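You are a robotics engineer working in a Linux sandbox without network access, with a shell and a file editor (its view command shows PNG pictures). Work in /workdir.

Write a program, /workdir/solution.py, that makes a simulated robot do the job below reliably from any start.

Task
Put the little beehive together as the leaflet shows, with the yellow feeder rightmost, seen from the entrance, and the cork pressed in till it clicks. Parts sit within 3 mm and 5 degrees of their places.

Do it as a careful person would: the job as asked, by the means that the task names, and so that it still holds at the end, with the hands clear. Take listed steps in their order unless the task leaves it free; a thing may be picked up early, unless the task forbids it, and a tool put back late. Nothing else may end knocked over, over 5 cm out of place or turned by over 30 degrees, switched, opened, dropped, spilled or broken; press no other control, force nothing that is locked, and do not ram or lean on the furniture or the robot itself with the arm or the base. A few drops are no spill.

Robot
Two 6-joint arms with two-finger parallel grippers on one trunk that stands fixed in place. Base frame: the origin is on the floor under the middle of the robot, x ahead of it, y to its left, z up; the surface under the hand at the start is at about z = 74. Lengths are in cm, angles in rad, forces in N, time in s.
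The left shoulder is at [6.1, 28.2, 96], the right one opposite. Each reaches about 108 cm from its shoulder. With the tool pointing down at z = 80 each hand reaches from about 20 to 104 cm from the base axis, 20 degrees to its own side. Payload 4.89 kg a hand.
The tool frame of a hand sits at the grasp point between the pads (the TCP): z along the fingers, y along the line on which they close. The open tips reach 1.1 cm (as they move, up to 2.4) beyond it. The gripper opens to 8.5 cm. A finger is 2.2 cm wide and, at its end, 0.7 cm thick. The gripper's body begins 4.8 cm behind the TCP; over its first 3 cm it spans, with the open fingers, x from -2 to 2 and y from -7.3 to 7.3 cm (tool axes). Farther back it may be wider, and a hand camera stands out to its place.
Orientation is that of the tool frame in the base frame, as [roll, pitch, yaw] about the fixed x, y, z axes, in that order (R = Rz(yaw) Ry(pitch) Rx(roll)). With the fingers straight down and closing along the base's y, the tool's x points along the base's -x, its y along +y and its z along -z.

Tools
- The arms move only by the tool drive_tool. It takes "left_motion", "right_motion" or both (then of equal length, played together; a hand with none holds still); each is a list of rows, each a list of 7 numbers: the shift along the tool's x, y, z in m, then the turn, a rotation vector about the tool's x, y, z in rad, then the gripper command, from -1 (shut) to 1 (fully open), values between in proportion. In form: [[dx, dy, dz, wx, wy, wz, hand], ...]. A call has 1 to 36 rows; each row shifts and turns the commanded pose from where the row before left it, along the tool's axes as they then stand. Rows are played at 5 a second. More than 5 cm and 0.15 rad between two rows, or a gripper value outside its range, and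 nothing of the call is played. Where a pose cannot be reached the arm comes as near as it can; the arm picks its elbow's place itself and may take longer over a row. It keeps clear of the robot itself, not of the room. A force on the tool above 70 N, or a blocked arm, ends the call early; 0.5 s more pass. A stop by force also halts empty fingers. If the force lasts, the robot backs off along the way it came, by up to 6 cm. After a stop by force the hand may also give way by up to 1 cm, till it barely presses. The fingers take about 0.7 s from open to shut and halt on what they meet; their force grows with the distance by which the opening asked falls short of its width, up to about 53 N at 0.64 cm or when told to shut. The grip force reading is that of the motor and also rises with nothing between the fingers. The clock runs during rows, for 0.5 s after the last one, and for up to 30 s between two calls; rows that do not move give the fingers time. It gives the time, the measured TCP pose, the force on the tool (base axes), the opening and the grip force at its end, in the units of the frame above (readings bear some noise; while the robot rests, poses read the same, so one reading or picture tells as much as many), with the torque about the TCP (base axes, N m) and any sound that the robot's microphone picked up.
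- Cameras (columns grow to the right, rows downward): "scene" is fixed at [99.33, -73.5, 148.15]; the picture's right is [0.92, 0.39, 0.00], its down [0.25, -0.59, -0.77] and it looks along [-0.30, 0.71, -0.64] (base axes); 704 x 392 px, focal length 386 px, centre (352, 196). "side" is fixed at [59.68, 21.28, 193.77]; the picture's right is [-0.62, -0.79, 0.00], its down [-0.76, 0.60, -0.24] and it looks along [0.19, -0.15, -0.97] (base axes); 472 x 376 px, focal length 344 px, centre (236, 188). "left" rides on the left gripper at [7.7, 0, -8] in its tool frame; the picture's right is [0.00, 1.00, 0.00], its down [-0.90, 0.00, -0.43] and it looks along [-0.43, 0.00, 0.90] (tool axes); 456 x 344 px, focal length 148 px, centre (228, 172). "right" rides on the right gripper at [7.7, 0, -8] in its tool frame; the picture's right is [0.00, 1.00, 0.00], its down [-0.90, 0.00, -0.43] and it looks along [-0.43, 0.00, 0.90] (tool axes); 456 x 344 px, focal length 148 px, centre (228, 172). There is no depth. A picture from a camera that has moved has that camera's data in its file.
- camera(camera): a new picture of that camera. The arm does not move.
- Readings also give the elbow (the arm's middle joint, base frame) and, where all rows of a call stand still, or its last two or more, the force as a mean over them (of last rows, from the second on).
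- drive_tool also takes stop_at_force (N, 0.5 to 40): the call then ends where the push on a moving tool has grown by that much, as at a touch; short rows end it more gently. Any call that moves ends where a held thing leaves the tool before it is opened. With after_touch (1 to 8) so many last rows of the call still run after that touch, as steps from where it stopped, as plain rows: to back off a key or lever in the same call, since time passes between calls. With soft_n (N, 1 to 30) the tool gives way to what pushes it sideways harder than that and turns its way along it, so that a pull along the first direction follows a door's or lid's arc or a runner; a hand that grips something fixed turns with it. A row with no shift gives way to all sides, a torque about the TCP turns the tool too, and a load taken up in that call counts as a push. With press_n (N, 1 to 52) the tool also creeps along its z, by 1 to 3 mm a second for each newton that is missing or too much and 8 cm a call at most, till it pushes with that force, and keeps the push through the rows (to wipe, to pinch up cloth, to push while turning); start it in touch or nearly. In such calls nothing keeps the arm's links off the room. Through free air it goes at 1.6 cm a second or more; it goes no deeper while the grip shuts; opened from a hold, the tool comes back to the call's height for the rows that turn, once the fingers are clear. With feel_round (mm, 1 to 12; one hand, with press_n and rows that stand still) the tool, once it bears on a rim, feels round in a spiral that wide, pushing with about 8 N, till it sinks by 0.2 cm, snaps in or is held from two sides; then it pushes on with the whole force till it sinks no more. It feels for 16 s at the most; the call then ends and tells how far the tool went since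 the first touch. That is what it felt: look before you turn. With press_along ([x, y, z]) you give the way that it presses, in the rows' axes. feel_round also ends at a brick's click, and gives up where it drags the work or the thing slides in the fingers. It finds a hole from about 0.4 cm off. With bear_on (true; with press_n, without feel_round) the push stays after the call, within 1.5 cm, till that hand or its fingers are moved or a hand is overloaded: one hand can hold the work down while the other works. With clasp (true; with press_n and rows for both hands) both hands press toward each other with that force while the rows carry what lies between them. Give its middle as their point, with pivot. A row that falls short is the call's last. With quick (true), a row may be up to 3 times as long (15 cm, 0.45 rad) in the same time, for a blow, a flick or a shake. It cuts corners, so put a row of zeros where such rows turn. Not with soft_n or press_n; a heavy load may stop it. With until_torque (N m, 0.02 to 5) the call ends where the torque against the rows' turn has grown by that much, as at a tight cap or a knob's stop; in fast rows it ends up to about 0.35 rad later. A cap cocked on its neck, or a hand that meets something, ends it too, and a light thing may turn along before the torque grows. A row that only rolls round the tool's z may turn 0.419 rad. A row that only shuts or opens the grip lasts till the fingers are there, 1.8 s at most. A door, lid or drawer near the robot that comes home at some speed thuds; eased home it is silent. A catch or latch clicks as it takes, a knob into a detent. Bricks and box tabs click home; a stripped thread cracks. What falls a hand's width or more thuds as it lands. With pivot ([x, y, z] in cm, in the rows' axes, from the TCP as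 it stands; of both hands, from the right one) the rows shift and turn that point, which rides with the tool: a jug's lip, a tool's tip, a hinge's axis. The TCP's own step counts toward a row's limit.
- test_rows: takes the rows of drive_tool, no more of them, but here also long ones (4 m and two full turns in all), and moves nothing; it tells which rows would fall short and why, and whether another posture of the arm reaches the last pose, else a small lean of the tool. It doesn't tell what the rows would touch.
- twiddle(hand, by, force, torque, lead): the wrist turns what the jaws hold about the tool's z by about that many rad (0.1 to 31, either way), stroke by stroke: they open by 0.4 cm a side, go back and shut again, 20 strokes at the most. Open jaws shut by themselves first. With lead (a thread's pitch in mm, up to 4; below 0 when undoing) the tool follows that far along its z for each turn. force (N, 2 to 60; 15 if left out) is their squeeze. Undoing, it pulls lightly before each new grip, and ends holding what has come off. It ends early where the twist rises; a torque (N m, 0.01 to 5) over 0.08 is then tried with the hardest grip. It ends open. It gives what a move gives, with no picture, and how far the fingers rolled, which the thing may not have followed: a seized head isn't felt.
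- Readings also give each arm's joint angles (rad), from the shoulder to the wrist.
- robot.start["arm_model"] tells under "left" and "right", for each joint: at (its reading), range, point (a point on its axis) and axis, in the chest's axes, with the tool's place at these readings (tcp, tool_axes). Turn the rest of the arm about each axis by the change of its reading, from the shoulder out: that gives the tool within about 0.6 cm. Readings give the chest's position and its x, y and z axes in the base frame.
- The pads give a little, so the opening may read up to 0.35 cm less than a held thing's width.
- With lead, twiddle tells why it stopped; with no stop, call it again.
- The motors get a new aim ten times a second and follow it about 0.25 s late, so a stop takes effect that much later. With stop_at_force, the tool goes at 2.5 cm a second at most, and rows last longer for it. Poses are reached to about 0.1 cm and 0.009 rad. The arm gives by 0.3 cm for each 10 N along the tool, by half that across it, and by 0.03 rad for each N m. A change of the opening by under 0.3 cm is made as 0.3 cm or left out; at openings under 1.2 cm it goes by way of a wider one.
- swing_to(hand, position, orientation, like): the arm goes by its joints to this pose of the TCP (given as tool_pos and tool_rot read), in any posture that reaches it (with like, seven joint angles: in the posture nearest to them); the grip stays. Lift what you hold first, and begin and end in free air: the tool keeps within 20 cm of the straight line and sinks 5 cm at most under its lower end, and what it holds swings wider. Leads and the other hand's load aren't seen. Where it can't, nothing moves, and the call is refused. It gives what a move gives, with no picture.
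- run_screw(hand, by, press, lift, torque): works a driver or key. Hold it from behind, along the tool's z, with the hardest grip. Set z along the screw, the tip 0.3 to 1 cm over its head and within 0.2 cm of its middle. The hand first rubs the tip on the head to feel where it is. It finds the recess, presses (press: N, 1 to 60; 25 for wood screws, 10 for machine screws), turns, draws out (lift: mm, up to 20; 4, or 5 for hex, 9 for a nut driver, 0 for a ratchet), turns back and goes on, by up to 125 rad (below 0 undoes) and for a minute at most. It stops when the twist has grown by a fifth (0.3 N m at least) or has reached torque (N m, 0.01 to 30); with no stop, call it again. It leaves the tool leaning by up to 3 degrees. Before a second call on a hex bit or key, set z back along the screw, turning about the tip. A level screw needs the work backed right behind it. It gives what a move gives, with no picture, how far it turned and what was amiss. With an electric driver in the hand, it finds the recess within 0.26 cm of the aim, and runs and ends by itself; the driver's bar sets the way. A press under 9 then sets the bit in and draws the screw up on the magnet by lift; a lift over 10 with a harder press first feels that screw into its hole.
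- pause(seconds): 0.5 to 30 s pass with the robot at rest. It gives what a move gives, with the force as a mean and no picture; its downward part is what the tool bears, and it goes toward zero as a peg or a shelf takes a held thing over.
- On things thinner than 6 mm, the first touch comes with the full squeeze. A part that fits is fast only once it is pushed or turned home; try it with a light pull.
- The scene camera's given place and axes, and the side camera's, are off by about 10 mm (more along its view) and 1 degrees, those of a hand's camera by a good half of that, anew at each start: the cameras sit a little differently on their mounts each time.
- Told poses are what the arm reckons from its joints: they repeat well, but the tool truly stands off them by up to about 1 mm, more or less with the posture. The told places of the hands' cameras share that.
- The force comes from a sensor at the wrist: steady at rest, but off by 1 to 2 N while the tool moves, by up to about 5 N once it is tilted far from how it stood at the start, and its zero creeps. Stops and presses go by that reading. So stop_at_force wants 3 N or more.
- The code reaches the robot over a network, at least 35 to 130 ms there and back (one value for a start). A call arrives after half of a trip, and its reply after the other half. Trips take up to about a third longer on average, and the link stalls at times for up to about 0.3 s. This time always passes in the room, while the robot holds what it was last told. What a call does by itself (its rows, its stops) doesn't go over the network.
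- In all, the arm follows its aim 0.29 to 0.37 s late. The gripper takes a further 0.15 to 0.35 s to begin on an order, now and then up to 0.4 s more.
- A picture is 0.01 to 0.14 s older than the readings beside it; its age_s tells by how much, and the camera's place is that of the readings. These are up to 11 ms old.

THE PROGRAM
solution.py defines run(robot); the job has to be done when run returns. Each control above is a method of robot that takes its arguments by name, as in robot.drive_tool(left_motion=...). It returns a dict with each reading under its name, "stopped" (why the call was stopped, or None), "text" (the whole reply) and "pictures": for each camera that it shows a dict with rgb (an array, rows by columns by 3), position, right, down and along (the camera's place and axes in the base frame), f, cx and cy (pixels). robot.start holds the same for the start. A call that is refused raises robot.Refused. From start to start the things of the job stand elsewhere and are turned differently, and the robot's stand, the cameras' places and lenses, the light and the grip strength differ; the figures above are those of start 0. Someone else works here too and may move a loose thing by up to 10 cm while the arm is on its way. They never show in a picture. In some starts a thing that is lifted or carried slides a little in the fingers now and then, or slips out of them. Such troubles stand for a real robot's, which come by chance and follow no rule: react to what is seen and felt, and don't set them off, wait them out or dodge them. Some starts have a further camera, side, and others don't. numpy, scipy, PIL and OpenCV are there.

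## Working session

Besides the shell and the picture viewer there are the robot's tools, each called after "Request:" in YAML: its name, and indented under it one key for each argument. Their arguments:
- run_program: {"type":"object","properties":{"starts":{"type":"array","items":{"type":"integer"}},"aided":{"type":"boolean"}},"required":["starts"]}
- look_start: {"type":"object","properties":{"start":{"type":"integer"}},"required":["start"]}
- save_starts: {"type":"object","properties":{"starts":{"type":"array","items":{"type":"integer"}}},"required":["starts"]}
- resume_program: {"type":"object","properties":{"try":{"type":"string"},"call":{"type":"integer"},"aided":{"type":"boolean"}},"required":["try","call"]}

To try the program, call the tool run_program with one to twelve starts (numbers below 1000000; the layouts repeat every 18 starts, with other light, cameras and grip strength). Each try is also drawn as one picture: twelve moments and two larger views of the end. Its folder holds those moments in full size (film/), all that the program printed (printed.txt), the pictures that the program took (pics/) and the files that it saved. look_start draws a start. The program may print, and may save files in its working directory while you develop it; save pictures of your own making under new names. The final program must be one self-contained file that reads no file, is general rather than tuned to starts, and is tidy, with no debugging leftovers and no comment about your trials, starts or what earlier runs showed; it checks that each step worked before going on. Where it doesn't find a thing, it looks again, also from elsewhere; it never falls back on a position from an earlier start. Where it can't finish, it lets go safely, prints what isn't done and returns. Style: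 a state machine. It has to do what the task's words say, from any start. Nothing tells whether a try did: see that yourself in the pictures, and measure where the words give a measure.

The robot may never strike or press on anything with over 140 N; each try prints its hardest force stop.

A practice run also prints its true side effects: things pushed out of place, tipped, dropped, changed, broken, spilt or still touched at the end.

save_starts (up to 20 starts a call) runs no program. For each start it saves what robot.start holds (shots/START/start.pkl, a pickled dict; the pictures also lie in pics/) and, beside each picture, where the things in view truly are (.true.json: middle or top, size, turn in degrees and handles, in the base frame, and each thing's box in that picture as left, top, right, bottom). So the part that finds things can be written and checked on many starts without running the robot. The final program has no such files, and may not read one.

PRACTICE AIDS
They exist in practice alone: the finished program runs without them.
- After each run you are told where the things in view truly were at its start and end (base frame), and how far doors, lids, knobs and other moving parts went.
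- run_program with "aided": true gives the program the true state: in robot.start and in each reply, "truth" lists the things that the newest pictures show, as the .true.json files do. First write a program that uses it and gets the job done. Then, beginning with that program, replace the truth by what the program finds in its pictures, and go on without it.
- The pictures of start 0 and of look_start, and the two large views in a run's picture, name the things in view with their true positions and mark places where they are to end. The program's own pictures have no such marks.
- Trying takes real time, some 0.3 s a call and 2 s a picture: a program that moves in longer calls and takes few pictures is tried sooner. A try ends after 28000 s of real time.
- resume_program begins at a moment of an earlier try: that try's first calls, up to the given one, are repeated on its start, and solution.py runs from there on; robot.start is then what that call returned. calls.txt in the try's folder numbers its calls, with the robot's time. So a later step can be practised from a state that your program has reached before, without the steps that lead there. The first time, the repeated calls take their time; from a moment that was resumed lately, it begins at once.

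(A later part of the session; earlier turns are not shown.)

```bash
cd /workdir && cat src/e_parts.py && cat dev/p1.py && cat dev/fl.py
```

```text
# ---------------------------------------------------------------------------------------- parts
# A part's frame has its origin in the middle of its underside and x along the hive's long side.
# The entrance looks toward -y, so that +x is to the right for one who stands before it.

TABLE_HEIGHT = 74.0
TABLE = (Model(green=[box(30, 150, -100, 100, -3, 0)]), shift(z=TABLE_HEIGHT))
SPIGOT = 0.55           # how deep a tier sits in the collar of the one below
SLOTS = np.array([-1.5, -0.5, 0.5, 1.5])
SLOT_PITCH, RACK_PITCH = 3.5, 4.3
LUG_DEPTH = 0.8         # from a box's rim down to the tops of its frames


def wall(*outline):
    return ring(7.6, 5.8, outline)


def collar(height):
    return wall((0.58, height - SPIGOT), (1.2, height - SPIGOT), (1.2, height), (0.81, height))


def lining(height):
    return wall((0, 0), (0.58, 0), (0.58, height - SPIGOT), (0, height - SPIGOT))


def cladding(height):
    return wall((0.58, 0.5), (1.2, 0.5), (1.2, height - SPIGOT), (0.58, height - SPIGOT)) + collar(height)


def notched_rails(pitch, end, bottom, ledge):
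    """Two rails along x, each with five teeth between which four frames hang."""
    solids = mirrored(box(-end, end, 5.1, 5.8, bottom, ledge), y=True)
    for middle in pitch * np.arange(-2, 3):
        corners = np.array([(sign * (pitch / 2 - notch) + middle, z) for sign in (-1, 1)
                            for notch, z in ((0.92, ledge), (1.48, ledge + 1.02))])
        corners[np.abs(corners[:, 0]) > 2 * pitch, 0] = np.sign(middle) * end
        solids += mirrored(prism(corners, 1, 5.1, 5.8), y=True)
    return solids


def floor_model():
    solids = [box(-7.6, 7.6, -5.8, 5.8, 0, 1.2), box(-3.6, 3.6, -7, -5.8, 0, 1.2), box(-5, 5, -10, -7, 0, 1.2)]
    for front, *rest in (wall((0, 0), (1.2, 0), (1.2, 3.8 - SPIGOT), (0, 3.8 - SPIGOT)), collar(3.8)):
        solids += rest + mirrored(np.maximum(front, [3.6, -np.inf, -np.inf]), x=True)
    for y in (-7.45, -5.7):
        solids += mirrored(box(2.05, 3.6, y, y + 0.35, 1.2, 1.8), x=True)
    return Model(cedar=solids)


def box_model(height, paint):
    return Model(pine=lining(height) + notched_rails(SLOT_PITCH, 7.6, height - 3, height - 2),
                 **{paint: cladding(height)})


def frame_model(height, paint, comb):
    bars = [box(-0.9, 0.9, -5.7, 5.7, height - 1.2, height), box(-0.9, 0.9, -4.7, 4.7, 0, 0.4)]
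    bars += mirrored(box(-0.9, 0.9, 4.3, 4.7, 0.4, height - 1.2), y=True)
    return Model(**{paint: bars, comb: [box(-0.77, 0.77, -4.3, 4.3, 0.4, height - 1.2)]})


def feeder_model():
    trough, rim = (ring(0.65, 4.4, [(0, low), (0.25, low), (0.25, high), (0, high)])
                   for low, high in ((0, 9.7), (9.7, 9.8)))
    return Model(ochre=trough + [box(-0.65, 0.65, -4.4, 4.4, 0, 0.2)], brood=[box(-0.65, 0.65, -4.4, 4.4, 0.2, 0.4)],
                 yellow=rim + mirrored(box(-0.9, 0.9, 4.65, 5.7, 8.6, 9.8), y=True))


def cover_model():
    circle = np.array([(np.cos(angle), np.sin(angle)) for angle in np.arange(17) * np.pi / 8])
    rim = circle / np.abs(circle).max(axis=1, keepdims=True) * [7.6, 5.8]
    plate = [prism(np.vstack([1.1 * circle[k:k + 2], rim[k:k + 2]]), 2, 0.3, 1.0) for k in range(16)]
    return Model(cedar=plate, pine=lining(3.0), mint=cladding(3.0))


def roof_model():
    slope = prism([(0, 3.71), (0.86, 3.71), (9.6, 1.29), (9.55, 0.97), (0, 3.39)], 1, -7.6, 7.6)
    return Model(slate=mirrored(slope, x=True), cedar=[box(-0.88, 0.88, -7.55, 7.55, 3.7, 5.4)],
                 white=[prism([(-8.8, 0.5), (8.8, 0.5), (8.8, 1.15), (0, 3.39), (-8.8, 1.15)], 1, -7, 7)],
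                 pine=[box(-8.18, 8.18, -6.38, 6.38, 0, 0.5)])


def rack_model(ledge, **frames):
    solids = [box(-8.77, 8.77, -6.38, 6.38, 0, 0.8)] + notched_rails(RACK_PITCH, 8.77, 0.8, ledge)
    solids += mirrored(box(-8.77, 8.77, 5.8, 6.38, 0.8, ledge + 0.57), y=True)
    painted = {"cedar": solids}
    for part, (half, low, high) in {"bar": (5.7, ledge, ledge + 1.2), "comb": (4.7, 1.6, ledge)}.items():
        if part in frames:
            painted.setdefault(frames[part], []).extend(box(x - 0.9, x + 0.9, -half, half, low, high)
                                                        for x in RACK_PITCH * SLOTS)
    return Model(**painted)


@dataclasses.dataclass(eq=False)
class Pinch:
    """A place where the fingers can take a part."""
    tips: np.ndarray    # the pose between their tips: they close along its x, and its z points toward the wrist
    width: float
    openings: tuple     # for going down over it, the preferred one first
    drawback: float = 0.0
    leans: tuple = tuple(np.radians(np.arange(-50, 51, 10)))    # about the line on which they close


def turning_pinches(height, pinches):
    """These pinches at a slant, from above and from below: they give a fallen part a quarter turn."""
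    return [Pinch(flip @ pinch.tips, pinch.width, pinch.openings, 2.0, (-np.pi / 4, np.pi / 4))
            for pinch in pinches for flip in (np.eye(4), shift(z=height) @ turn(x=np.pi))]


def wall_pinches(height, depth, long_wall=1.2):
    ends = [Pinch(shift(side * 8.2, y, height - depth), 1.2, (3.0, 2.0), abs(y) / 5)
            for side in (-1, 1) for y in (-3.3, 0, 3.3)]
    return ends + [Pinch(upright(x, side * (7 - long_wall / 2), height - depth, np.pi / 2), long_wall,
                         (long_wall + 1.8, long_wall + 0.8), abs(x) / 5 + 0.7 * (long_wall - 1.2))
                   for side in (-1, 1) for x in (-3.5, 0, 3.5)]


def box_pinches(height):
    return wall_pinches(height, 2.9, long_wall=1.9) + turning_pinches(height, wall_pinches(height, 1.7))


def frame_pinches(height):
    """By the top bar; and for a frame that lies flat, by a lug or, if it is low enough, from top to bottom."""
    bar = [Pinch(shift(0, y, height - depth), 1.8, (3.4, 2.8, 2.2), abs(y) / 5 + 1.5 - depth)
           for depth in (1.5, 1.0) for y in (-3.6, 3.6, -1.8, 1.8, 0)]
    flat = []
    for face, end in itertools.product((-1, 1), repeat=2):
        on_table = shift(-0.8 * face) @ turn(y=face * np.pi / 2)
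        for lean in (0.3, 0.45, 0.6):
            lug = shift(0, end * (4.92 + 1.1 * np.cos(lean)), height - 0.6) @ on_table
            flat.append(Pinch(lug @ shift(z=1.1 * np.sin(lean)) @ turn(x=-end * lean), 1.2, (3.0, 2.2),
                              4 + 2 * lean, (0,)))
        if height < FULL_OPENING - 1.5:
            flat.append(Pinch(shift(0, end * 2.5, height / 2) @ on_table, height, (height + 1.6, height + 0.8),
                              0, (-0.8, 0.8)))
    return bar + turning_pinches(height, bar[:2]) + flat


def lifting_pinch(tips, width):
    """A pinch by which a fallen part is only lifted out of a tight spot."""
    return Pinch(tips, width, (width + 1.6, width + 0.8), 3.0, (-0.35, 0, 0.35))


def block_pinches():
    tops = [Pinch(upright(x, 0, height, np.pi / 2), 1.2, (3.0, 2.0), abs(x) / 2 + more)
            for x, height, more in ((-2.6, 0.38, 0), (2.6, 0.38, 0), (0, 0.75, 0), (-2.6, 0.8, 0.4), (2.6, 0.8, 0.4))]
    ends = [Pinch(shift(0, y, 0.15), 7.0, (8.4,)) for y in (-0.35, 0.35)]
    sides = [lifting_pinch(shift(x, 0, 0.975) @ turn(z=face) @ turn(y=np.pi / 2) @ shift(z=-depth), 1.95)
             for x in (-2.6, -1.2, 1.2, 2.6) for face in (-np.pi / 2, np.pi / 2) for depth in (0.45, 0.1)]
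    below = [lifting_pinch(shift(z=1.95) @ turn(x=np.pi) @ pinch.tips, 1.2) for pinch in tops[:2]]
    return tops + turning_pinches(1.95, ends) + sides + below


def cork_pinches():
    headings = [turn(z=angle) for angle in np.arange(16) * np.pi / 8]
    tops = [Pinch(heading @ shift(z=1.1), 3.0, (5.0, 4.0), leans=Pinch.leans[2:-2]) for heading in headings[:8]]
    aside = [Pinch(heading @ shift(0, y, 0.15), 3.0, (5.0, 4.0)) for heading in headings[:8] for y in (-0.5, 0.5)]
    lengthwise = [lifting_pinch(heading @ shift(-0.9, 0, 1.05) @ turn(y=np.pi / 2), 2.1) for heading in headings[::2]]
    below = [lifting_pinch(heading @ shift(z=1.9) @ turn(x=np.pi), 3.0) for heading in headings[:8:2]]
    return tops + turning_pinches(2.1, aside) + lengthwise + below


@dataclasses.dataclass(eq=False)
class Kind:
    name: str
    model: Model
    pinches: list = ()
    symmetry: int = 2       # in how many ways, turned about the vertical, it looks the same
    levels: tuple = (0.0,)  # how far above the table it may stand or hang
    loaded: Model = None    # how a rack looks with its frames

    @property
    def looks(self):
        return [self.model] + [self.loaded] * bool(self.loaded)


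FRAME_LEVELS = (0.0, 0.8, 1.6)
FLOOR = Kind("floor", floor_model(), [pinch for pinch in wall_pinches(3.8, 2.2) if pinch.tips[1, 3] > -6], symmetry=1)
BLOCK = Kind("entrance block", Model(red=[box(-3.5, 3.5, -0.6, 0.6, 0.7, 1.95)]
                                     + mirrored(box(1.2, 3.5, -0.6, 0.6, 0, 0.7), x=True)), block_pinches())
DEEP_BOX = Kind("deep box", box_model(11.6, "blue"), box_pinches(11.6))
DEEP_FRAME = Kind("deep frame", frame_model(9.8, "cedar", "brood"), frame_pinches(9.8), levels=FRAME_LEVELS)
FEEDER = Kind("feeder", feeder_model(), frame_pinches(9.8), levels=FRAME_LEVELS)
EXCLUDER = Kind("queen excluder", Model(pine=lining(3.0) + cladding(3.0), wire=[box(-7.6, 7.6, -5.8, 5.8, 0.2, 0.58)]),
                wall_pinches(3.0, 2.0))
SHALLOW_BOX = Kind("shallow box", box_model(8.4, "white"), box_pinches(8.4))
SHALLOW_FRAME = Kind("shallow frame", frame_model(6.6, "pine", "honey"), frame_pinches(6.6), levels=FRAME_LEVELS)
COVER = Kind("inner cover", cover_model(), wall_pinches(3.0, 1.7))
CORK = Kind("cork", Model(pine=[lathe((1.38, 2.1), (1.5, 1.98), (1.5, 0.95)), lathe((1.06, 0.95), (0.97, 0))]),
            cork_pinches(), symmetry=16)
ROOF = Kind("roof", roof_model(), [Pinch(shift(0, y, 3.9), 1.8, (3.6,), abs(y) / 4) for y in (-3, 0, 3)])
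DEEP_RACK = Kind("deep rack", rack_model(10.2), loaded=rack_model(10.2, bar="cedar", comb="brood"))
SHALLOW_RACK = Kind("shallow rack", rack_model(7.0), loaded=rack_model(7.0, bar="pine", comb="honey"))
RACK_OF = {DEEP_FRAME: DEEP_RACK, FEEDER: DEEP_RACK, SHALLOW_FRAME: SHALLOW_RACK}
TIERS = (FLOOR, DEEP_BOX, EXCLUDER, SHALLOW_BOX, COVER, ROOF)
INVENTORY = {ROOF: 1, DEEP_BOX: 1, SHALLOW_BOX: 1, EXCLUDER: 1, COVER: 1, FLOOR: 1, DEEP_RACK: 1,
             SHALLOW_RACK: 1, DEEP_FRAME: 3, FEEDER: 1, SHALLOW_FRAME: 4, BLOCK: 1, CORK: 1}


@functools.cache
def rests(kind):
    """How a part lies on the plane z = 0: upright, on each of its four sides, and upside down."""
    points, poses = kind.model.points, [np.eye(4)]
    faces = ConvexHull(points - kind.model.middle).equations
    for down in ((1, 0, 0), (-1, 0, 0), (0, 1, 0), (0, -1, 0), UP):
        normal = faces[np.argmin(faces[:, :3] @ down / faces[:, 3]), :3]
        pose = turn(*Rotation.align_vectors(-UP, normal)[0].as_rotvec()) @ shift(*-kind.model.middle)
        poses.append(shift(z=-carried(pose, points)[:, 2].min()) @ pose)
    return poses


def hive_steps():
    """The leaflet's steps after the floor: each part's kind and its place in the floor's frame."""
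    steps, level = [(BLOCK, shift(0, -6.4, 1.2))], 3.8 - SPIGOT
    for tier, frames in ((DEEP_BOX, [DEEP_FRAME] * 3 + [FEEDER]), (EXCLUDER, []),
                         (SHALLOW_BOX, [SHALLOW_FRAME] * 4), (COVER, []), (ROOF, [])):
        top = level + tier.model.high[2]
        steps.append((tier, shift(z=level)))
        steps += [(frame, shift(x, 0, top - LUG_DEPTH - frame.model.high[2]))
                  for frame, x in zip(frames, SLOT_PITCH * SLOTS)]
        if tier is COVER:
            steps.append((CORK, shift(z=level + 0.05)))
        level = top - SPIGOT
    return steps


STEPS = hive_steps()
"""rehearse all layouts from recorded surveys"""
from fl import *
import re,time,multiprocessing as mp
def scene_of(run):
    sc=Scene()
    for l in open(f'/workdir/runs/{run}/trace.txt'):
        if l.startswith('== '): break
        m=re.match(r'(?:   |  FOUND )([a-z ]+) \[([^\]]*)\]',l)
        if m and m[1] in KINDS:
            p=np.array(m[2].split(),float); sc.things.append(Thing(KINDS[m[1]],shift(*p[:3])@turn(*np.radians(p[3:]))))
    sc.outline_surface(); return sc
def work(run):
    n=int(run[9:]); sc=scene_of(run); st=pickle.load(open(f'/workdir/shots/{n%18}/start.pkl','rb'))
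    pl=Planner([Arm(st,h) for h in HANDS],sc); t0=time.time(); site=pl.site()
    return f'{run} L{n%18} things {len(sc.things)} moved {apart(site,sc.floor.pose)[0]:.0f} cost {pl.rehearse(site):.0f} t{time.time()-t0:.0f}'
if __name__=='__main__':
    runs=[f'026_start{n}' for n in range(72,84)]+[f'013_start{n}' for n in range(48,54)]
    with mp.Pool(2) as P:
        for r in P.imap(work,runs): print(r,flush=True)
"""load fits of a debug run"""
import sys, pickle, json, glob, numpy as np, cv2
sys.path.insert(0,'/workdir')
import importlib.util, os
os.system('cd /workdir && cat src/[a-z]_*.py > /tmp/S.py')
sys.path.insert(0,'/tmp')
import S
from S import *
from PIL import Image
np.set_printoptions(precision=2, suppress=True, linewidth=200)
KINDS={k.name:k for k in INVENTORY}
MODELS={k.name:k.model for k in INVENTORY}; MODELS['table']=TABLE[0]
NAMES = {'hive floor':FLOOR,'entrance block':BLOCK,'deep hive box':DEEP_BOX,'deep frame':DEEP_FRAME,'frame feeder':FEEDER,'queen excluder':EXCLUDER,'shallow hive box':SHALLOW_BOX,'shallow frame':SHALLOW_FRAME,'inner cover':COVER,'cork bung':CORK,'hive roof':ROOF}
def unpack(L): return [(MODELS[n],p) for n,p in L]
def picture(run,n,hand):
    f=f'/workdir/runs/{run}/pics/{n:03d}_{hand}'
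    d=json.load(open(f+'.json')); d['rgb']=np.array(Image.open(f+'.png').convert('RGB')); return d
@functools.cache
def index(run,hand):
    fs=sorted(glob.glob(f'/workdir/runs/{run}/pics/*_{hand}.json'))
    return [int(os.path.basename(f).split('_')[0]) for f in fs], np.array([camera_pose(json.load(open(f))) for f in fs])
def view(run,v):
    n,pose,opening,hand,mount,carrying=v
    ns,P=index(run,hand)
    d=np.abs(P-pose@inverse(mount)).max(axis=(1,2))
    p=picture(run,ns[int(d.argmin())],hand)
    w=View(p,pose,clear_of_gripper(p,CAMERA_MOUNT@mount,opening),calib(run,hand)[1]); w.carrying=unpack(carrying); w.n=n; w.raw=p['rgb']; w.mount=mount; w.opening=opening; w.hand=hand
    return w
def fits(run): return pickle.load(open(f'/workdir/runs/{run}/fits.pkl','rb'))
def six(T): return np.r_[T[:3, 3], np.degrees(rotation_vector(T))]
def truth_of(kind,pose,truth):
    c = carried(pose, kind.model.middle)
    T = [t for t in truth or [] if NAMES.get(t['name']) is kind]
    return min(T, key=lambda t: np.linalg.norm(t['centre'] - c)) if T else None
def true_pose(kind,pose,truth):
    t=truth_of(kind,pose,truth)
    yaw=yaw_of(pose)+wrapped(np.radians(t['yaw'])-yaw_of(pose),np.pi)
    return upright(*t['centre'],yaw)@shift(*-kind.model.middle)
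def draw(v,sets,others,scale=4,pad=25,box=None):
    """sets: list of (group,pose,colour)"""
    im=cv2.resize(v.raw,None,fx=scale,fy=scale,interpolation=cv2.INTER_CUBIC); P=[]
    for group,pose,col in sets:
        m=edge_marks(v,group,pose,others)
        for p,w in zip(m.pixels,m.weights):
            q=((p+0.5)*scale-0.5); cv2.circle(im,(int(q[0]*16),int(q[1]*16)),16,col,-1,cv2.LINE_AA,4)
        P.append(m.pixels)
    P=np.vstack(P)
    a=np.maximum(P.min(0)-pad,0).astype(int)*scale; b=(P.max(0)+pad).astype(int)*scale
    if box: a=np.array(box[:2])*scale; b=np.array(box[2:])*scale
    return im[a[1]:b[1],a[0]:b[0]]
def side(ims,f):
    H=max(i.shape[0] for i in ims)
    Image.fromarray(np.hstack([np.pad(i,((0,H-i.shape[0]),(0,4),(0,0))) for i in ims])).save(f)
@functools.cache
def calib(run,hand):
    f=f'/workdir/runs/{run}/calib_{hand}.pkl'
    ns,_=index(run,hand); ns=[n for n in ns if n>0][:5]
    pics=[picture(run,n,hand) for n in ns]
    if not os.path.exists(f): pickle.dump(mount_error(pics)[0],open(f,'wb'))
    m=pickle.load(open(f,'rb'))
    return m,light_gain([View(p,camera_pose(p)@m,clear_of_gripper(p,CAMERA_MOUNT@m,8.5)) for p in pics]),pics
def survey_views(run):
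    views=[]
    for hand in HANDS:
        m,g,pics=calib(run,hand)
        for p in pics:
            v=View(p,camera_pose(p)@m,clear_of_gripper(p,CAMERA_MOUNT@m,8.5),g); v.raw=p['rgb']; views.append(v)
    return views
def survey_things(run):
    import re
    T=[]
    for l in open(f'/workdir/runs/{run}/trace.txt'):
        if l.startswith(('CHOOSE','SEARCH')): break
        m=re.match(r'   ([a-z ]+) \[(.*)\]',l)
        if m:
            v=np.array(m[2].split(),float); T.append(Thing(KINDS[m[1]],shift(*v[:3])@turn(*np.radians(v[3:]))))
    return T
def start_truth(run):
    s=int(run.split('start')[1])
    T=json.load(open(glob.glob(f'/workdir/shots/{s%18}/pics/*scene*.true.json')[0]))
    return T if isinstance(T,list) else T.get('things',T)
def holds(run):
    """sequences of look_holding fits, one list per grasp: (kind, pinch, lean, [fit...], hive errs)"""
    import re
    F=fits(run); by={}
    for f in F: by.setdefault(f['n'],[]).append(f)
    seqs=[]; n=0
    for l in open(f'/workdir/runs/{run}/trace.txt'):
        m=re.search(r'#(\d+)',l)
        if m: n=int(m[1])
        m=re.match(r'== (.*) at .* lean (\d+) .*Pinch\(x=([-\d.]+), y=([-\d.]+), bottom=([\d.]+), heading=(?:np.float64\()?([\d.]+)',l)
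        if m: cur=dict(kind=KINDS[m[1]],lean=int(m[2]),pinch=[float(m[k]) for k in (3,4,5,6)],looks=[]); seqs.append(cur)
        if l.startswith('      hold'): cur['looks'].append(dict(f=by[n][0],hive=None,n=n))
        if l.startswith('      hive') and cur['looks'] and cur['looks'][-1]['n']==n and 'err' in l:
            cur['looks'][-1]['hive']=np.array(re.search(r'err \[(.*?)\]',l)[1].split(),float)
    return [s for s in seqs if s['looks']]
```

```bash
cd /workdir && ls runs | grep 039 && grep -n "^==\|FOUND\|TROUBLE\|DROP" runs/039_start164/trace.txt | cut -c1-220 | head -50; sed -n 1,30p runs/039_start164/trace.txt | cut -c1-200
```

```text
039_start159
039_start160
039_start161
039_start162
039_start163
039_start164
039_start165
039_start166
039_start167
039_start168
039_start169
039_start170
33:== entrance block at [63.17 -1.1  74.    0.01 -0.01 91.2 ] left lean 0 cant 0 pinch [0.   0.   0.75] w1.2 open 3.0/3.0 cost 0.0 -> hive [85.25  4.83 75.28  0.14 -0.18 84.09] attempt 1
62:  TROUBLE Trouble('the entrance block left the fingers') 
177:  FOUND entrance block [ 82.38   6.22  75.86 -76.43  60.76 -60.7 ] err [-0.06 -0.08  0.04] yaw -1.3 tilt 91.5/90
179:== entrance block at [ 82.38   6.22  75.86 -76.43  60.76 -60.7 ] left lean 90 cant 0 pinch [2.6  0.1  0.97] w1.95 open 3.55/3.55 cost 11.6 -> table [ 94.25  31.06  74.6  -89.44 -11.77  11.77] attempt 3
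215:== entrance block at [ 94.21  31.04  74.62 -89.44 -11.67  11.49] left lean 90 cant 0 pinch [-1.2   0.1   0.97] w1.95 open 3.55/3.55 cost 10.5 -> table [ 94.25  31.06  74.6  -89.44 -11.77  11.77] attempt 4
252:== entrance block at [ 94.3   30.96  74.59 -89.55 -10.96  11.84] left lean 90 cant 0 pinch [-2.6   0.45  0.97] w1.95 open 3.55/3.55 cost 15.6 -> table [ 94.25  31.06  74.6  -89.44 -11.77  11.77] attempt 5
288:== entrance block at [ 94.16  30.96  74.85 -90.23 -10.46  13.05] left lean 90 cant 0 pinch [-2.6   0.45  0.97] w1.95 open 3.55/3.55 cost 20.6 -> table [ 94.25  31.06  74.6  -89.44 -11.77  11.77] attempt 6
325:== entrance block at [ 94.31  30.98  74.59 -89.2  -11.1   11.54] left lean 90 cant 0 pinch [-1.2   0.1   0.97] w1.95 open 3.55/3.55 cost 25.6 -> table [ 94.25  31.06  74.6  -89.44 -11.77  11.77] attempt 7
362:== entrance block at [ 94.19  30.97  74.58 -89.57 -11.54  11.36] left lean 90 cant 0 pinch [-1.2   0.45  0.97] w1.95 open 3.55/3.55 cost 30.5 -> table [ 94.25  31.06  74.6  -89.44 -11.77  11.77] attempt 8
399:== entrance block at [ 94.24  30.99  74.61 -89.26 -10.86  11.93] left lean 90 cant 0 pinch [-1.2   0.1   0.97] w1.95 open 3.55/3.55 cost 35.6 -> table [ 94.25  31.06  74.6  -89.44 -11.77  11.77] attempt 9
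436:== entrance block at [ 94.32  30.95  74.57 -89.26 -10.94  11.85] left lean 90 cant 0 pinch [-1.2   0.1   0.97] w1.95 open 3.55/3.55 cost 40.6 -> table [ 94.25  31.06  74.6  -89.44 -11.77  11.77] attempt 10
473:== entrance block at [ 94.22  30.93  74.56 -89.62 -11.27  11.71] left lean 90 cant 0 pinch [-2.6   0.45  0.97] w1.95 open 3.55/3.55 cost 45.6 -> table [ 94.25  31.06  74.6  -89.44 -11.77  11.77] attempt 11
509:== entrance block at [ 94.22  31.06  74.56 -89.21 -11.59  11.72] left lean 90 cant 0 pinch [-1.2   0.1   0.97] w1.95 open 3.55/3.55 cost 50.6 -> table [ 94.25  31.06  74.6  -89.44 -11.77  11.77] attempt 12
546:== entrance block at [ 94.26  31.    74.59 -90.17 -11.21  11.4 ] left lean 90 cant 0 pinch [-1.2   0.45  0.97] w1.95 open 3.55/3.55 cost 55.5 -> table [ 94.25  31.06  74.6  -89.44 -11.77  11.77] attempt 13
583:== entrance block at [ 94.31  31.04  74.61 -89.   -11.64  10.97] left lean 90 cant 0 pinch [-1.2   0.1   0.97] w1.95 open 3.55/3.55 cost 60.5 -> table [ 94.25  31.06  74.6  -89.44 -11.77  11.77] attempt 14
620:== entrance block at [ 94.31  31.06  74.53 -89.5  -11.71  11.23] left lean 90 cant 0 pinch [-1.2   0.45  0.97] w1.95 open 3.55/3.55 cost 65.5 -> table [ 94.25  31.06  74.6  -89.44 -11.77  11.77] attempt 15
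657:== entrance block at [ 94.25  30.95  74.59 -89.53 -11.23  11.78] left lean 90 cant 0 pinch [-2.6   0.45  0.97] w1.95 open 3.55/3.55 cost 70.6 -> table [ 94.25  31.06  74.6  -89.44 -11.77  11.77] attempt 16
693:== entrance block at [ 94.35  31.04  74.6  -89.15 -11.44  11.88] left lean 90 cant 0 pinch [-1.2   0.1   0.97] w1.95 open 3.55/3.55 cost 75.6 -> table [ 94.25  31.06  74.6  -89.44 -11.77  11.77] attempt 17
730:== entrance block at [ 94.24  31.05  74.61 -89.08 -10.85  11.55] left lean 90 cant 0 pinch [-1.2   0.1   0.97] w1.95 open 3.55/3.55 cost 80.6 -> table [ 94.25  31.06  74.6  -89.44 -11.77  11.77] attempt 18
767:== entrance block at [ 94.24  30.97  74.57 -89.34 -11.64  11.59] left lean 90 cant 0 pinch [-1.2   0.1   0.97] w1.95 open 3.55/3.55 cost 85.5 -> table [ 94.25  31.06  74.6  -89.44 -11.77  11.77] attempt 19
804:== entrance block at [ 94.37  30.99  74.6  -89.29 -11.37  11.45] left lean 90 cant 0 pinch [-1.2   0.1   0.97] w1.95 open 3.55/3.55 cost 90.6 -> table [ 94.25  31.06  74.6  -89.44 -11.77  11.77] attempt 20
841:== entrance block at [ 94.27  30.96  74.59 -88.98 -10.66  11.16] left lean 90 cant 0 pinch [-1.2   0.1   0.97] w1.95 open 3.55/3.55 cost 95.6 -> table [ 94.25  31.06  74.6  -89.44 -11.77  11.77] attempt 21
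878:== entrance block at [ 94.26  31.02  74.62 -89.75 -11.19  11.25] left lean 90 cant 0 pinch [-1.2   0.45  0.97] w1.95 open 3.55/3.55 cost 100.5 -> table [ 94.25  31.06  74.6  -89.44 -11.77  11.77] attempt 22
915:== entrance block at [ 94.24  31.    74.64 -89.45 -11.53  11.39] left lean 90 cant 0 pinch [-1.2   0.1   0.97] w1.95 open 3.55/3.55 cost 105.5 -> table [ 94.25  31.06  74.6  -89.44 -11.77  11.77] attempt 23
952:== entrance block at [ 94.26  30.98  74.6  -89.49 -11.41  11.55] left lean 90 cant 0 pinch [-2.6   0.45  0.97] w1.95 open 3.55/3.55 cost 110.6 -> table [ 94.25  31.06  74.6  -89.44 -11.77  11.77] attempt 24
988:== entrance block at [ 94.3   31.    74.57 -89.36 -11.74  11.06] left lean 90 cant 0 pinch [-1.2   0.1   0.97] w1.95 open 3.55/3.55 cost 115.5 -> table [ 94.25  31.06  74.6  -89.44 -11.77  11.77] attempt 25
SURVEY #0 real 0
    #2 t3 r rows 9  [55.96, -46.22, 108.0] w 8.52 g 0.1 F [-0.2, 0.4, 0.6] T [-0.05, -0.01, 0.0]
    #3 t4 r rows 2  [56.08, -46.16, 108.0] w 8.52 g 0.1 F [-0.3, 0.2, 0.4] T [-0.03, 0.0, 0.01]
    #4 t7 l rows 10  [71.99, 8.01, 100.51] w 8.52 g 0.1 F [0.0, 0.2, -0.7] T [-0.02, 0.02, -0.01]
    #6 t8 l rows 5  [87.99, 8.08, 100.53] w 8.52 g 0.1 F [-0.3, -0.5, 0.2] T [0.08, -0.04, 0.01]
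    #8 t12 l rows 12  [87.8, 56.09, 100.51] w 8.52 g 0.1 F [-0.5, -0.5, 0.4] T [0.08, -0.05, 0.01]
    #10 t14 l rows 5  [71.97, 55.85, 100.5] w 8.52 g 0.1 F [0.8, 0.6, -0.1] T [-0.06, 0.13, 0.01]
    #13 t17 l rows 7  [56.09, 46.23, 108.12] w 8.52 g 0.0 F [0.5, 0.6, -0.4] T [-0.06, 0.08, -0.02]
    #14 t18 l rows 2  [56.02, 46.22, 107.97] w 8.52 g 0.1 F [0.4, 0.2, -0.2] T [0.0, 0.06, -0.01]
    #15 t21 r rows 11  [72.13, -8.03, 100.46] w 8.52 g 0.1 F [-0.6, -0.3, 0.4] T [0.03, -0.08, 0.03]
    #17 t23 r rows 5  [87.98, -8.09, 100.55] w 8.52 g 0.1 F [-0.9, -0.2, 0.6] T [0.03, -0.1, 0.01]
    #19 t26 r rows 12  [87.79, -56.06, 100.43] w 8.52 g 0.1 F [-0.2, 0.6, 0.4] T [-0.07, 0.03, 0.0]
    #21 t28 r rows 5  [72.04, -55.99, 100.48] w 8.52 g 0.0 F [0.3, 0.0, -0.1] T [0.0, 0.04, 0.02]
   roof [ 72.66 -14.85  74.03  -0.13   0.13   2.6 ]
   deep box [101.06  48.82  74.01   0.09   0.3  102.9 ]
   shallow box [ 96.97 -34.97  74.05  -0.12   0.13  28.81]
   queen excluder [73.23 23.76 74.04 -0.28  0.34 -0.16]
   inner cover [104.85  18.23  74.05  -0.09   0.17   1.92]
   floor [78.88  5.49 74.08  0.14 -0.18 84.09]
   deep rack [ 76.66  41.28  74.03  -0.29   0.24 159.97]
   shallow rack [ 74.38 -32.98  74.06   0.04   0.02 170.14]
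   deep frame [ 82.6   39.22  75.58   0.75  -0.43 160.16]
   deep frame [ 70.67  43.38  75.58  -1.17   0.79 160.01]
   deep frame [ 78.63  40.76  75.72  -0.04  -0.74 160.15]
   feeder [ 74.56  42.01  75.63   0.2    0.04 160.05]
   shallow frame [ 68.26 -31.93  75.68  -3.12   0.31 170.21]
   shallow frame [ 76.62 -33.4   75.69  -2.01   0.44 170.27]
   shallow frame [ 72.45 -32.66  75.66  -2.44   0.25 170.22]
   shallow frame [ 93.14 -17.02  74.34  -3.41   1.01 143.93]
   entrance block [63.17 -1.1  74.    0.01 -0.01 91.2 ]
```

```bash
cd /workdir && cat src/g_arm.py && cat src/i_hand.py
```

```text
# ------------------------------------------------------------------------------- arms and routes

LEAST_SLACK = 0.4       # of the arm's full stretch that stays unused
MOST_ROLL = 2.93        # of the last joint
LINK_RADII = np.array([5.5] * 4 + [7.2] * 5)    # of the arm round its points: first the wrist's, then the forearm's


class Arm:
    """Works out how one arm stands for poses of its tool."""

    def __init__(self, start, hand):
        told = start["arm_model"][hand]
        chest = pose_of(start["chest position"], start["chest axes"])
        tool = chest @ pose_of(told["tcp"], told["tool_axes"])
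        axes = np.array(told["axis"]) @ chest[:3, :3].T
        self.base, shoulder, _, elbow, forearm_end, knuckle, flange = carried(chest, np.array(told["point"]))
        wrist = knuckle + axes[5] * ((flange - knuckle) @ axes[5])
        across = axes[1] * np.sign(np.cross(wrist - self.base, axes[1])[2])
        self.wrist = carried(inverse(tool), wrist)
        self.offset, self.forearm_offset = across @ (wrist - self.base), across @ (forearm_end - self.base)
        self.upper_arm = np.linalg.norm(np.cross(across, elbow - shoulder))
        self.forearm = np.linalg.norm(np.cross(across, forearm_end - elbow))
        link = unit(np.cross(across, tool[:3, 2]))
        self.link = link @ (knuckle - wrist)
        self.roll_sign = np.sign(axes[6] @ tool[:3, 2])
        self.roll_zero = told["at"][6] + self.roll_sign * np.arctan2(link @ tool[:3, 1], link @ tool[:3, 0])

    def postures(self, poses):
        """For an array of poses: the unused stretch, the last joint's angle and points along the links."""
        wrist = poses[..., :3, :3] @ self.wrist + poses[..., :3, 3]
        x, y, _ = np.moveaxis(wrist - self.base, -1, 0)
        heading = np.arctan2(y, x) - np.arcsin(np.clip(self.offset / np.hypot(x, y), -1, 1))
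        ahead = np.stack([np.cos(heading), np.sin(heading), 0 * heading], axis=-1)
        across = np.cross(UP, ahead)
        link = unit(np.cross(across, poses[..., :3, 2]))
        roll = wrapped(self.roll_zero - self.roll_sign * np.arctan2((link * poses[..., :3, 1]).sum(axis=-1),
                                                                    (link * poses[..., :3, 0]).sum(axis=-1)))
        knuckle = wrist + self.link * link
        out, rise = ((knuckle - self.base) * ahead).sum(axis=-1), knuckle[..., 2] - self.base[2]
        span = np.hypot(out, rise)
        lift = np.arctan2(rise, out) + np.arccos(np.clip(
            (self.upper_arm ** 2 + span ** 2 - self.forearm ** 2) / (2 * self.upper_arm * span), -1, 1))[...]
        elbow = self.base + self.forearm_offset * across + self.upper_arm * (
            np.cos(lift)[..., None] * ahead + np.sin(lift)[..., None] * UP)
        end = knuckle + (self.forearm_offset - self.offset) * across
        links = [knuckle, knuckle + 0.55 * (end - knuckle), wrist, wrist + 5 * poses[..., :3, 2]]
        links += [end + share * (elbow - end) for share in (0, 0.12, 0.24, 0.36, 0.5)]
        return self.upper_arm + self.forearm - span, roll, np.stack(links, axis=-2)

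    def strain(self, poses, solids=()):
        """How awkward the poses are for the arm; infinite where it can't take them among the solids."""
        slack, roll, links = self.postures(poses)
        for model, pose in solids:
            if pose[2, 3] + model.high[2] + LINK_RADII.max() > links[..., 2].min():
                outside = np.abs(carried(inverse(pose), links) - model.middle) - (model.high - model.middle)
                slack = slack * (np.linalg.norm(np.maximum(outside, 0), axis=-1) > LINK_RADII).all(axis=-1)
        inward = -(poses[..., :2, 2] * unit(poses[..., :2, 3] - self.base[:2])).sum(axis=-1)
        flatness = np.maximum(poses[..., 2, 2] + 0.64, 0)
        cost = (np.maximum(4 - slack, 0) / 2 + np.maximum(1.2 - slack, 0) * 2 + np.maximum(np.abs(roll) - 2.6, 0) * 2
                + np.maximum(inward, 0) * 3 + flatness * (2 + 12 * (1 + inward)))
        from_above = (poses[..., 2, 2] < -0.2) & (np.abs(poses[..., 2, 1]) < 0.75) & (inward < 0.55)
        off_forearm = (poses[..., :3, 2] * unit(links[..., 1, :] - links[..., 0, :])).sum(axis=-1) < 0.8
        return np.where((slack > LEAST_SLACK) & (np.abs(roll) < MOST_ROLL) & from_above & off_forearm, cost, np.inf)


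class Skyline:
    """How high things stand over each square centimetre, for moving above them."""
    CORNER, SIZE = np.array([0, -120]), (160, 240)

    def __init__(self, things, headroom=0.0):
        self.tops = np.full(self.SIZE, TABLE_HEIGHT, np.float32)
        for thing in things:
            self.tops = np.maximum(self.tops, self.covered(thing.points) * np.float32(thing.points[:, 2].max()))
        self.tops += headroom
        self.front = min(thing.points[:, 0].min() for thing in things) if things else 0
        self.grown = {room: cv2.dilate(self.tops, cv2.getStructuringElement(cv2.MORPH_ELLIPSE, (2 * room + 1,) * 2))
                      for room in (1, 2, 4, 5, 6, 7)}

    @classmethod
    def cells(cls, points):
        cells = np.clip(np.rint(points[..., :2] - cls.CORNER).astype(np.int32), 0, np.int32(cls.SIZE) - 1)
        return cells[..., 0], cells[..., 1]

    @classmethod
    def covered(cls, points):
        """The cells under the points' convex hull."""
        outline = cv2.convexHull(np.stack(cls.cells(points)[::-1], axis=1))
        return cv2.fillConvexPoly(np.zeros(cls.SIZE, np.uint8), outline, 1)

    def lacking(self, arm, body, poses, room=2):
        """How much each pose must rise for the body's points (in the tool frame) and the arm to pass with this room."""
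        points = body @ poses[:, :3, :3].transpose(0, 2, 1) + poses[:, None, :3, 3]
        links, lack = arm.postures(poses)[2], 0
        for wider, places, margin in ((0, points, 2.0), (3, links, LINK_RADII + 0.7), (5, links, LINK_RADII - 2)):
            tops = self.grown[room + wider][self.cells(places)]
            lack = np.maximum(lack, (tops + margin - places[..., 2]).max(axis=1))
        return lack


def arch(places, heights):
    """The lowest line without a dip that nowhere lies under these heights."""
    corners = []
    for x, y in zip(places, heights):
        while len(corners) > 1:
            (x0, y0), (x1, y1) = corners[-2:]
            if (y1 - y0) * (x - x0) > (y - y0) * (x1 - x0):
                break
            corners.pop()
        corners.append((x, y))
    return np.interp(places, *np.transpose(corners))


def route(arm, skyline, body, start, goal, room=2):
    """Poses from above the start to above the goal, over all that stands between; None if there is no way.

    They lie closest near the ends, where the hand is low among the things.  Where the straight way
    is out of reach, one that is pulled in toward the shoulder is tried.
    """
    shares = (1 - np.cos(np.linspace(0, np.pi, 61))) / 2
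    least_slack = min(room * LEAST_SLACK / 4, arm.postures(start[None])[0][0] - 0.05)
    swing = yaw_of(goal @ inverse(start))
    tilt = rotation_vector(inverse(start) @ turn(z=-swing) @ goal)
    for pull, swing in itertools.product((0, 12, 24), (swing, swing - np.copysign(2 * np.pi, swing))):
        turned = np.clip((shares - 0.15) / 0.7, 0, 1) if pull else shares
        poses = np.tile(np.eye(4), (len(shares), 1, 1))
        poses[:, :3, :3] = (Rotation.from_rotvec(np.outer(turned, swing * UP)).as_matrix() @ start[:3, :3]
                            @ Rotation.from_rotvec(np.outer(turned, tilt)).as_matrix())
        poses[:, :3, 3] = start[:3, 3] + np.outer(shares, goal[:3, 3] - start[:3, 3])
        pulled = pull * np.minimum(4 * np.minimum(shares, 1 - shares), 1)
        poses[:, :2, 3] -= pulled[:, None] * unit(poses[:, :2, 3] - arm.base[:2])
        poses[:, 0, 3] = np.maximum(poses[:, 0, 3], min(skyline.front + 6, start[0, 3], goal[0, 3]))
        if np.abs(np.unwrap(arm.postures(poses)[1])).max() < MOST_ROLL + 0.08:
            lack = skyline.lacking(arm, body, poses, room)
            lack[1:-1] = np.max([lack[:-2], lack[1:-1], lack[2:]], axis=0)
            poses[:, 2, 3] = arch(shares, poses[:, 2, 3] + lack)
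            if arm.postures(poses)[0].min() > least_slack:
                return list(poses)
    return None


def body_points(opening, held=None):
    """Points all over the gripper and over the (model, place) that it holds, in the tool frame."""
    points = gripper(round(opening, 1)).points[::5]
    return points if held is None else np.vstack([points, carried(held[1], held[0].points[::2])])


# ---------------------------------------------------------------------------------------- hands

ROWS_A_CALL = 36
ROW_TURN = 0.13
ROW_DESCENT = 1.6       # slow enough for the robot's own stop to keep an unforeseen blow light
FEELING_STEP = 0.45     # of a row that may end in a touch
SOFT_FORCE = 2.0        # from which a pushing hand gives way sideways


class Trouble(Exception):
    """Something went otherwise than planned."""

    def __init__(self, message, lost=None):
        super().__init__(message)
        self.lost = lost        # a thing that is no longer where it was thought to be


def evenly(path, step):
    """Poses along a path that lie no more than a row apart; they linger at bends, which the arm would cut."""
    moves = np.diff([pose[:3, 3] for pose in path], axis=0)
    spans = np.array([max(distance / step, angle / ROW_TURN, -move[2] / ROW_DESCENT) + 1e-6
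                      for (distance, angle), move in zip(map(apart, path, path[1:]), moves)])
    bends = np.linalg.norm(np.diff(moves / spans[:, None], axis=0), axis=1) / 2
    ends = np.cumsum(np.c_[np.r_[0, bends], spans])
    places = np.interp(np.linspace(0, ends[-1], int(ends[-1]) + 2)[1:], ends, np.arange(1, len(ends) + 1) // 2)
    before = np.minimum(places.astype(int), len(path) - 2)
    return [blend(path[index], path[index + 1], place - index) for place, index in zip(places, before)]


class Hand:
    """Drives one arm with its gripper, and takes its camera's pictures."""

    def __init__(self, robot, name):
        self.robot, self.name, self.reading = robot, name, robot.start
        self.arm = Arm(robot.start, name)
        self.rest = tool_down(*self.arm.base[:2] * [1, 1.1] + [50, 0], TABLE_HEIGHT + 34)
        self.mount_error, self.gain = np.eye(4), 1.0
        self.opening = FULL_OPENING     # as last asked
        self.held = None                # the thing in the fingers
        self.hold = None                # its pose in the tool frame
        self.trail = []                 # the last route, by which it can back out
        self.clicked = False            # whether a click was heard since it last took something

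    def read(self, quantity):
        return np.array(self.reading[f"{self.name}_{quantity}"], float)

    @property
    def pose(self):
        return pose_of(self.read("tool_pos"), Rotation.from_euler("xyz", self.read("tool_rot")).as_matrix().T)

    @property
    def width(self):
        return float(np.clip(self.read("width"), 0, FULL_OPENING))

    @property
    def body(self):
        return body_points(max(self.width, self.opening), self.held and (self.held.kind.model, self.hold))

    @property
    def pads(self):
        """The pose between the pads: they close along its x, and its z points as nearly up as can be."""
        across = self.pose[:3, 1]
        up = unit(UP - across * across[2])
        return pose_of((self.pose @ shift(z=tip_length(self.width) - 0.7))[:3, 3], [across, np.cross(up, across), up])

    def play(self, steps, **options):
        """One call of drive_tool, with a row for each of these changes of pose; True if a touch ended it."""
        command = 2 * self.opening / FULL_OPENING - 1
        rows = [[*map(float, step[:3, 3] / 100), *map(float, rotation_vector(step)), command] for step in steps]
        try:
            self.reading = self.robot.drive_tool(**{f"{self.name}_motion": rows}, **options)
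        except self.robot.Refused as refusal:
            raise Trouble(str(refusal)) from refusal
        stopped = self.reading["stopped"]
        self.clicked |= any(sound in self.reading["text"].partition("heard:")[2] for sound in ("click", "snap"))
        if self.held:
            self.held.pose = self.pose @ self.hold
            if self.width < 0.6 or "left the tool" in (stopped or ""):
                lost, self.held = self.held, None
                raise Trouble(f"the {lost.kind.name} left the fingers", lost)
        if stopped and "as much as was asked" not in stopped:
            raise Trouble(stopped)
        return bool(stopped)

    def follow(self, poses, step=3.5, **options):
        """Moves along the poses and comes to rest; True if a touch ended the move."""
        poses = evenly([self.pose] + poses, step) if poses else []
        while poses:
            count = ROWS_A_CALL - 4
            path, poses = [self.pose] + evenly([self.pose, poses[0]], step) + poses[1:count], poses[count:]
            steps = [inverse(a) @ b for a, b in zip(path, path[1:])]
            if self.play(steps + [np.eye(4)] * (not poses), **options):
                return True
            distance, angle = apart(self.pose, path[-1])
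            if distance > 1 or angle > 0.08:
                raise Trouble(f"the {self.name} arm fell short of its pose")
        return False

    def feel(self, pose, force=5.0, step=FEELING_STEP):
        """Goes straight toward the pose until it touches something; True if it did."""
        return self.follow([pose], step, stop_at_force=force)

    def spiral_in(self, centre, radius):
        """Goes round a pose in a level spiral that ends on it, unless something holds the hand up."""
        shares = np.linspace(1, 0, ROWS_A_CALL - 1)
        offsets = radius * shares * np.array([np.cos(8 * np.pi * shares), np.sin(8 * np.pi * shares)])
        path = [self.pose] + [shift(*offset) @ centre for offset in offsets.T] + [centre]
        self.play([inverse(a) @ b for a, b in zip(path, path[1:])], stop_at_force=15)

    def rise(self, skyline):
        """Goes straight up until the hand and what it holds are over all that stands round them."""
        lacking = skyline.lacking(self.arm, self.body, self.pose[None], room=1)[0]
        if lacking > 0.2 and self.feel(raised(self.pose, lacking), force=14):
            raise Trouble(f"the {self.name} hand is caught")

    def way(self, start, goal, skyline):
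        return (route(self.arm, skyline, self.body, start, goal)
                or route(self.arm, skyline, self.body, start, goal, room=1))

    def travel(self, goal, skyline):
        """Goes over all that stands in the way, to the goal or as near above it as is free."""
        back = []
        while not (way := self.way(([self.pose] + back)[-1], goal, skyline)):
            if self.held or len(back) == len(self.trail):
                raise Trouble(f"there is no way for the {self.name} arm")
            back.append(self.trail[-1 - len(back)])
        self.follow(back, step=2)
        if way[0][2, 3] > self.pose[2, 3] + 0.3:
            self.follow(way[:1], step=2)
        self.trail = way
        self.follow(way[1:])

    def back_out(self):
        """Goes back along the last route, from wherever on it the hand is, to its start."""
        reached = np.argmin([apart(self.pose, pose)[0] for pose in self.trail])
        self.follow(self.trail[:reached][::-1], step=2)

    def pushing(self, force):
        """The options of a move that pushes straight down with this force."""
        return {"press_n": force, "press_along": [*map(float, -UP @ self.pose[:3, :3])]}

    def push_down(self, force, **options):
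        """Pushes straight down with this force, and eases off again."""
        with contextlib.suppress(Trouble):
            self.play([np.eye(4)] * 15, **self.pushing(force), **options)
        self.play([np.eye(4)] * 10, **self.pushing(6.0), soft_n=SOFT_FORCE)

    def set_opening(self, opening):
        if opening != self.opening:
            self.opening = opening
            self.play([np.eye(4)] * 2)

    def take(self, thing, hold):
        self.held, self.hold, self.clicked = thing, hold, False

    def let_go(self, opening):
        self.held = None
        self.set_opening(opening)

    def picture(self):
        return self.robot.camera(camera=self.name)["pictures"][self.name]

    def view_of(self, picture, opening):
        clear = clear_of_gripper(picture, CAMERA_MOUNT @ self.mount_error, opening)
        return View(picture, camera_pose(picture) @ self.mount_error, clear, self.gain)

    def look(self):
        return self.view_of(self.picture(), self.width)

    def vantage(self, near, points, skyline, solids):
        """A pose beside this one, and turned as it is, from which the camera sees most of the points.

        What the hand holds is kept over the table.
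        """
        offsets = [(reach * np.cos(angle), reach * np.sin(angle), 0) for reach in (6, 12, 18)
                   for angle in np.arange(12) * np.pi / 6]
        poses = np.array([shift(*offset) @ near for offset in offsets])
        poses[:, 2, 3] += skyline.lacking(self.arm, self.body, poses)
        points = points[np.random.default_rng(0).permutation(len(points))[:150]]
        blank = self.view_of(self.robot.start["pictures"][self.name], self.width)
        scores = []
        for pose, strain in zip(poses, self.arm.strain(poses)):
            blank.pose = pose @ CAMERA_MOUNT
            sight = points[blank.sees(blank.project(points))] - blank.eye
            distances = np.linalg.norm(sight, axis=1)
            held = [(self.held.kind.model, pose @ self.hold)] if self.held else []
            seen = cast(held + solids, blank.eye, unit(sight))[0] > distances - 0.1
            risk = strain / 4 + 3 * any(place[0, 3] < skyline.front + 5 for _, place in held)
            scores.append((1 / np.maximum(distances[seen], 14)).sum() / (1 + risk) + 1e-3 * np.isfinite(strain))
        return poses[np.argmax(scores)]

    def viewpoint(self, point, heading, skyline):
        """A pose from which the camera looks down at the point from nearby, and about along this heading."""
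        ways = np.array(list(itertools.product(range(-1, 40, 4), (1, 0.6, 0.3), (0.1, 0.35, 0.6))))
        poses = np.array([upright(*point, share * heading) @ tool_down(-back, 0, 13, 0, lean)
                          for back, share, lean in ways])
        poses[:, 2, 3] += skyline.lacking(self.arm, self.body, poses)
        costs = self.arm.strain(poses) + np.linalg.norm(poses[:, :3, 3] - point, axis=1) / 4 + ways @ [0, -3, 1]
        return poses[np.argmin(costs)]
```

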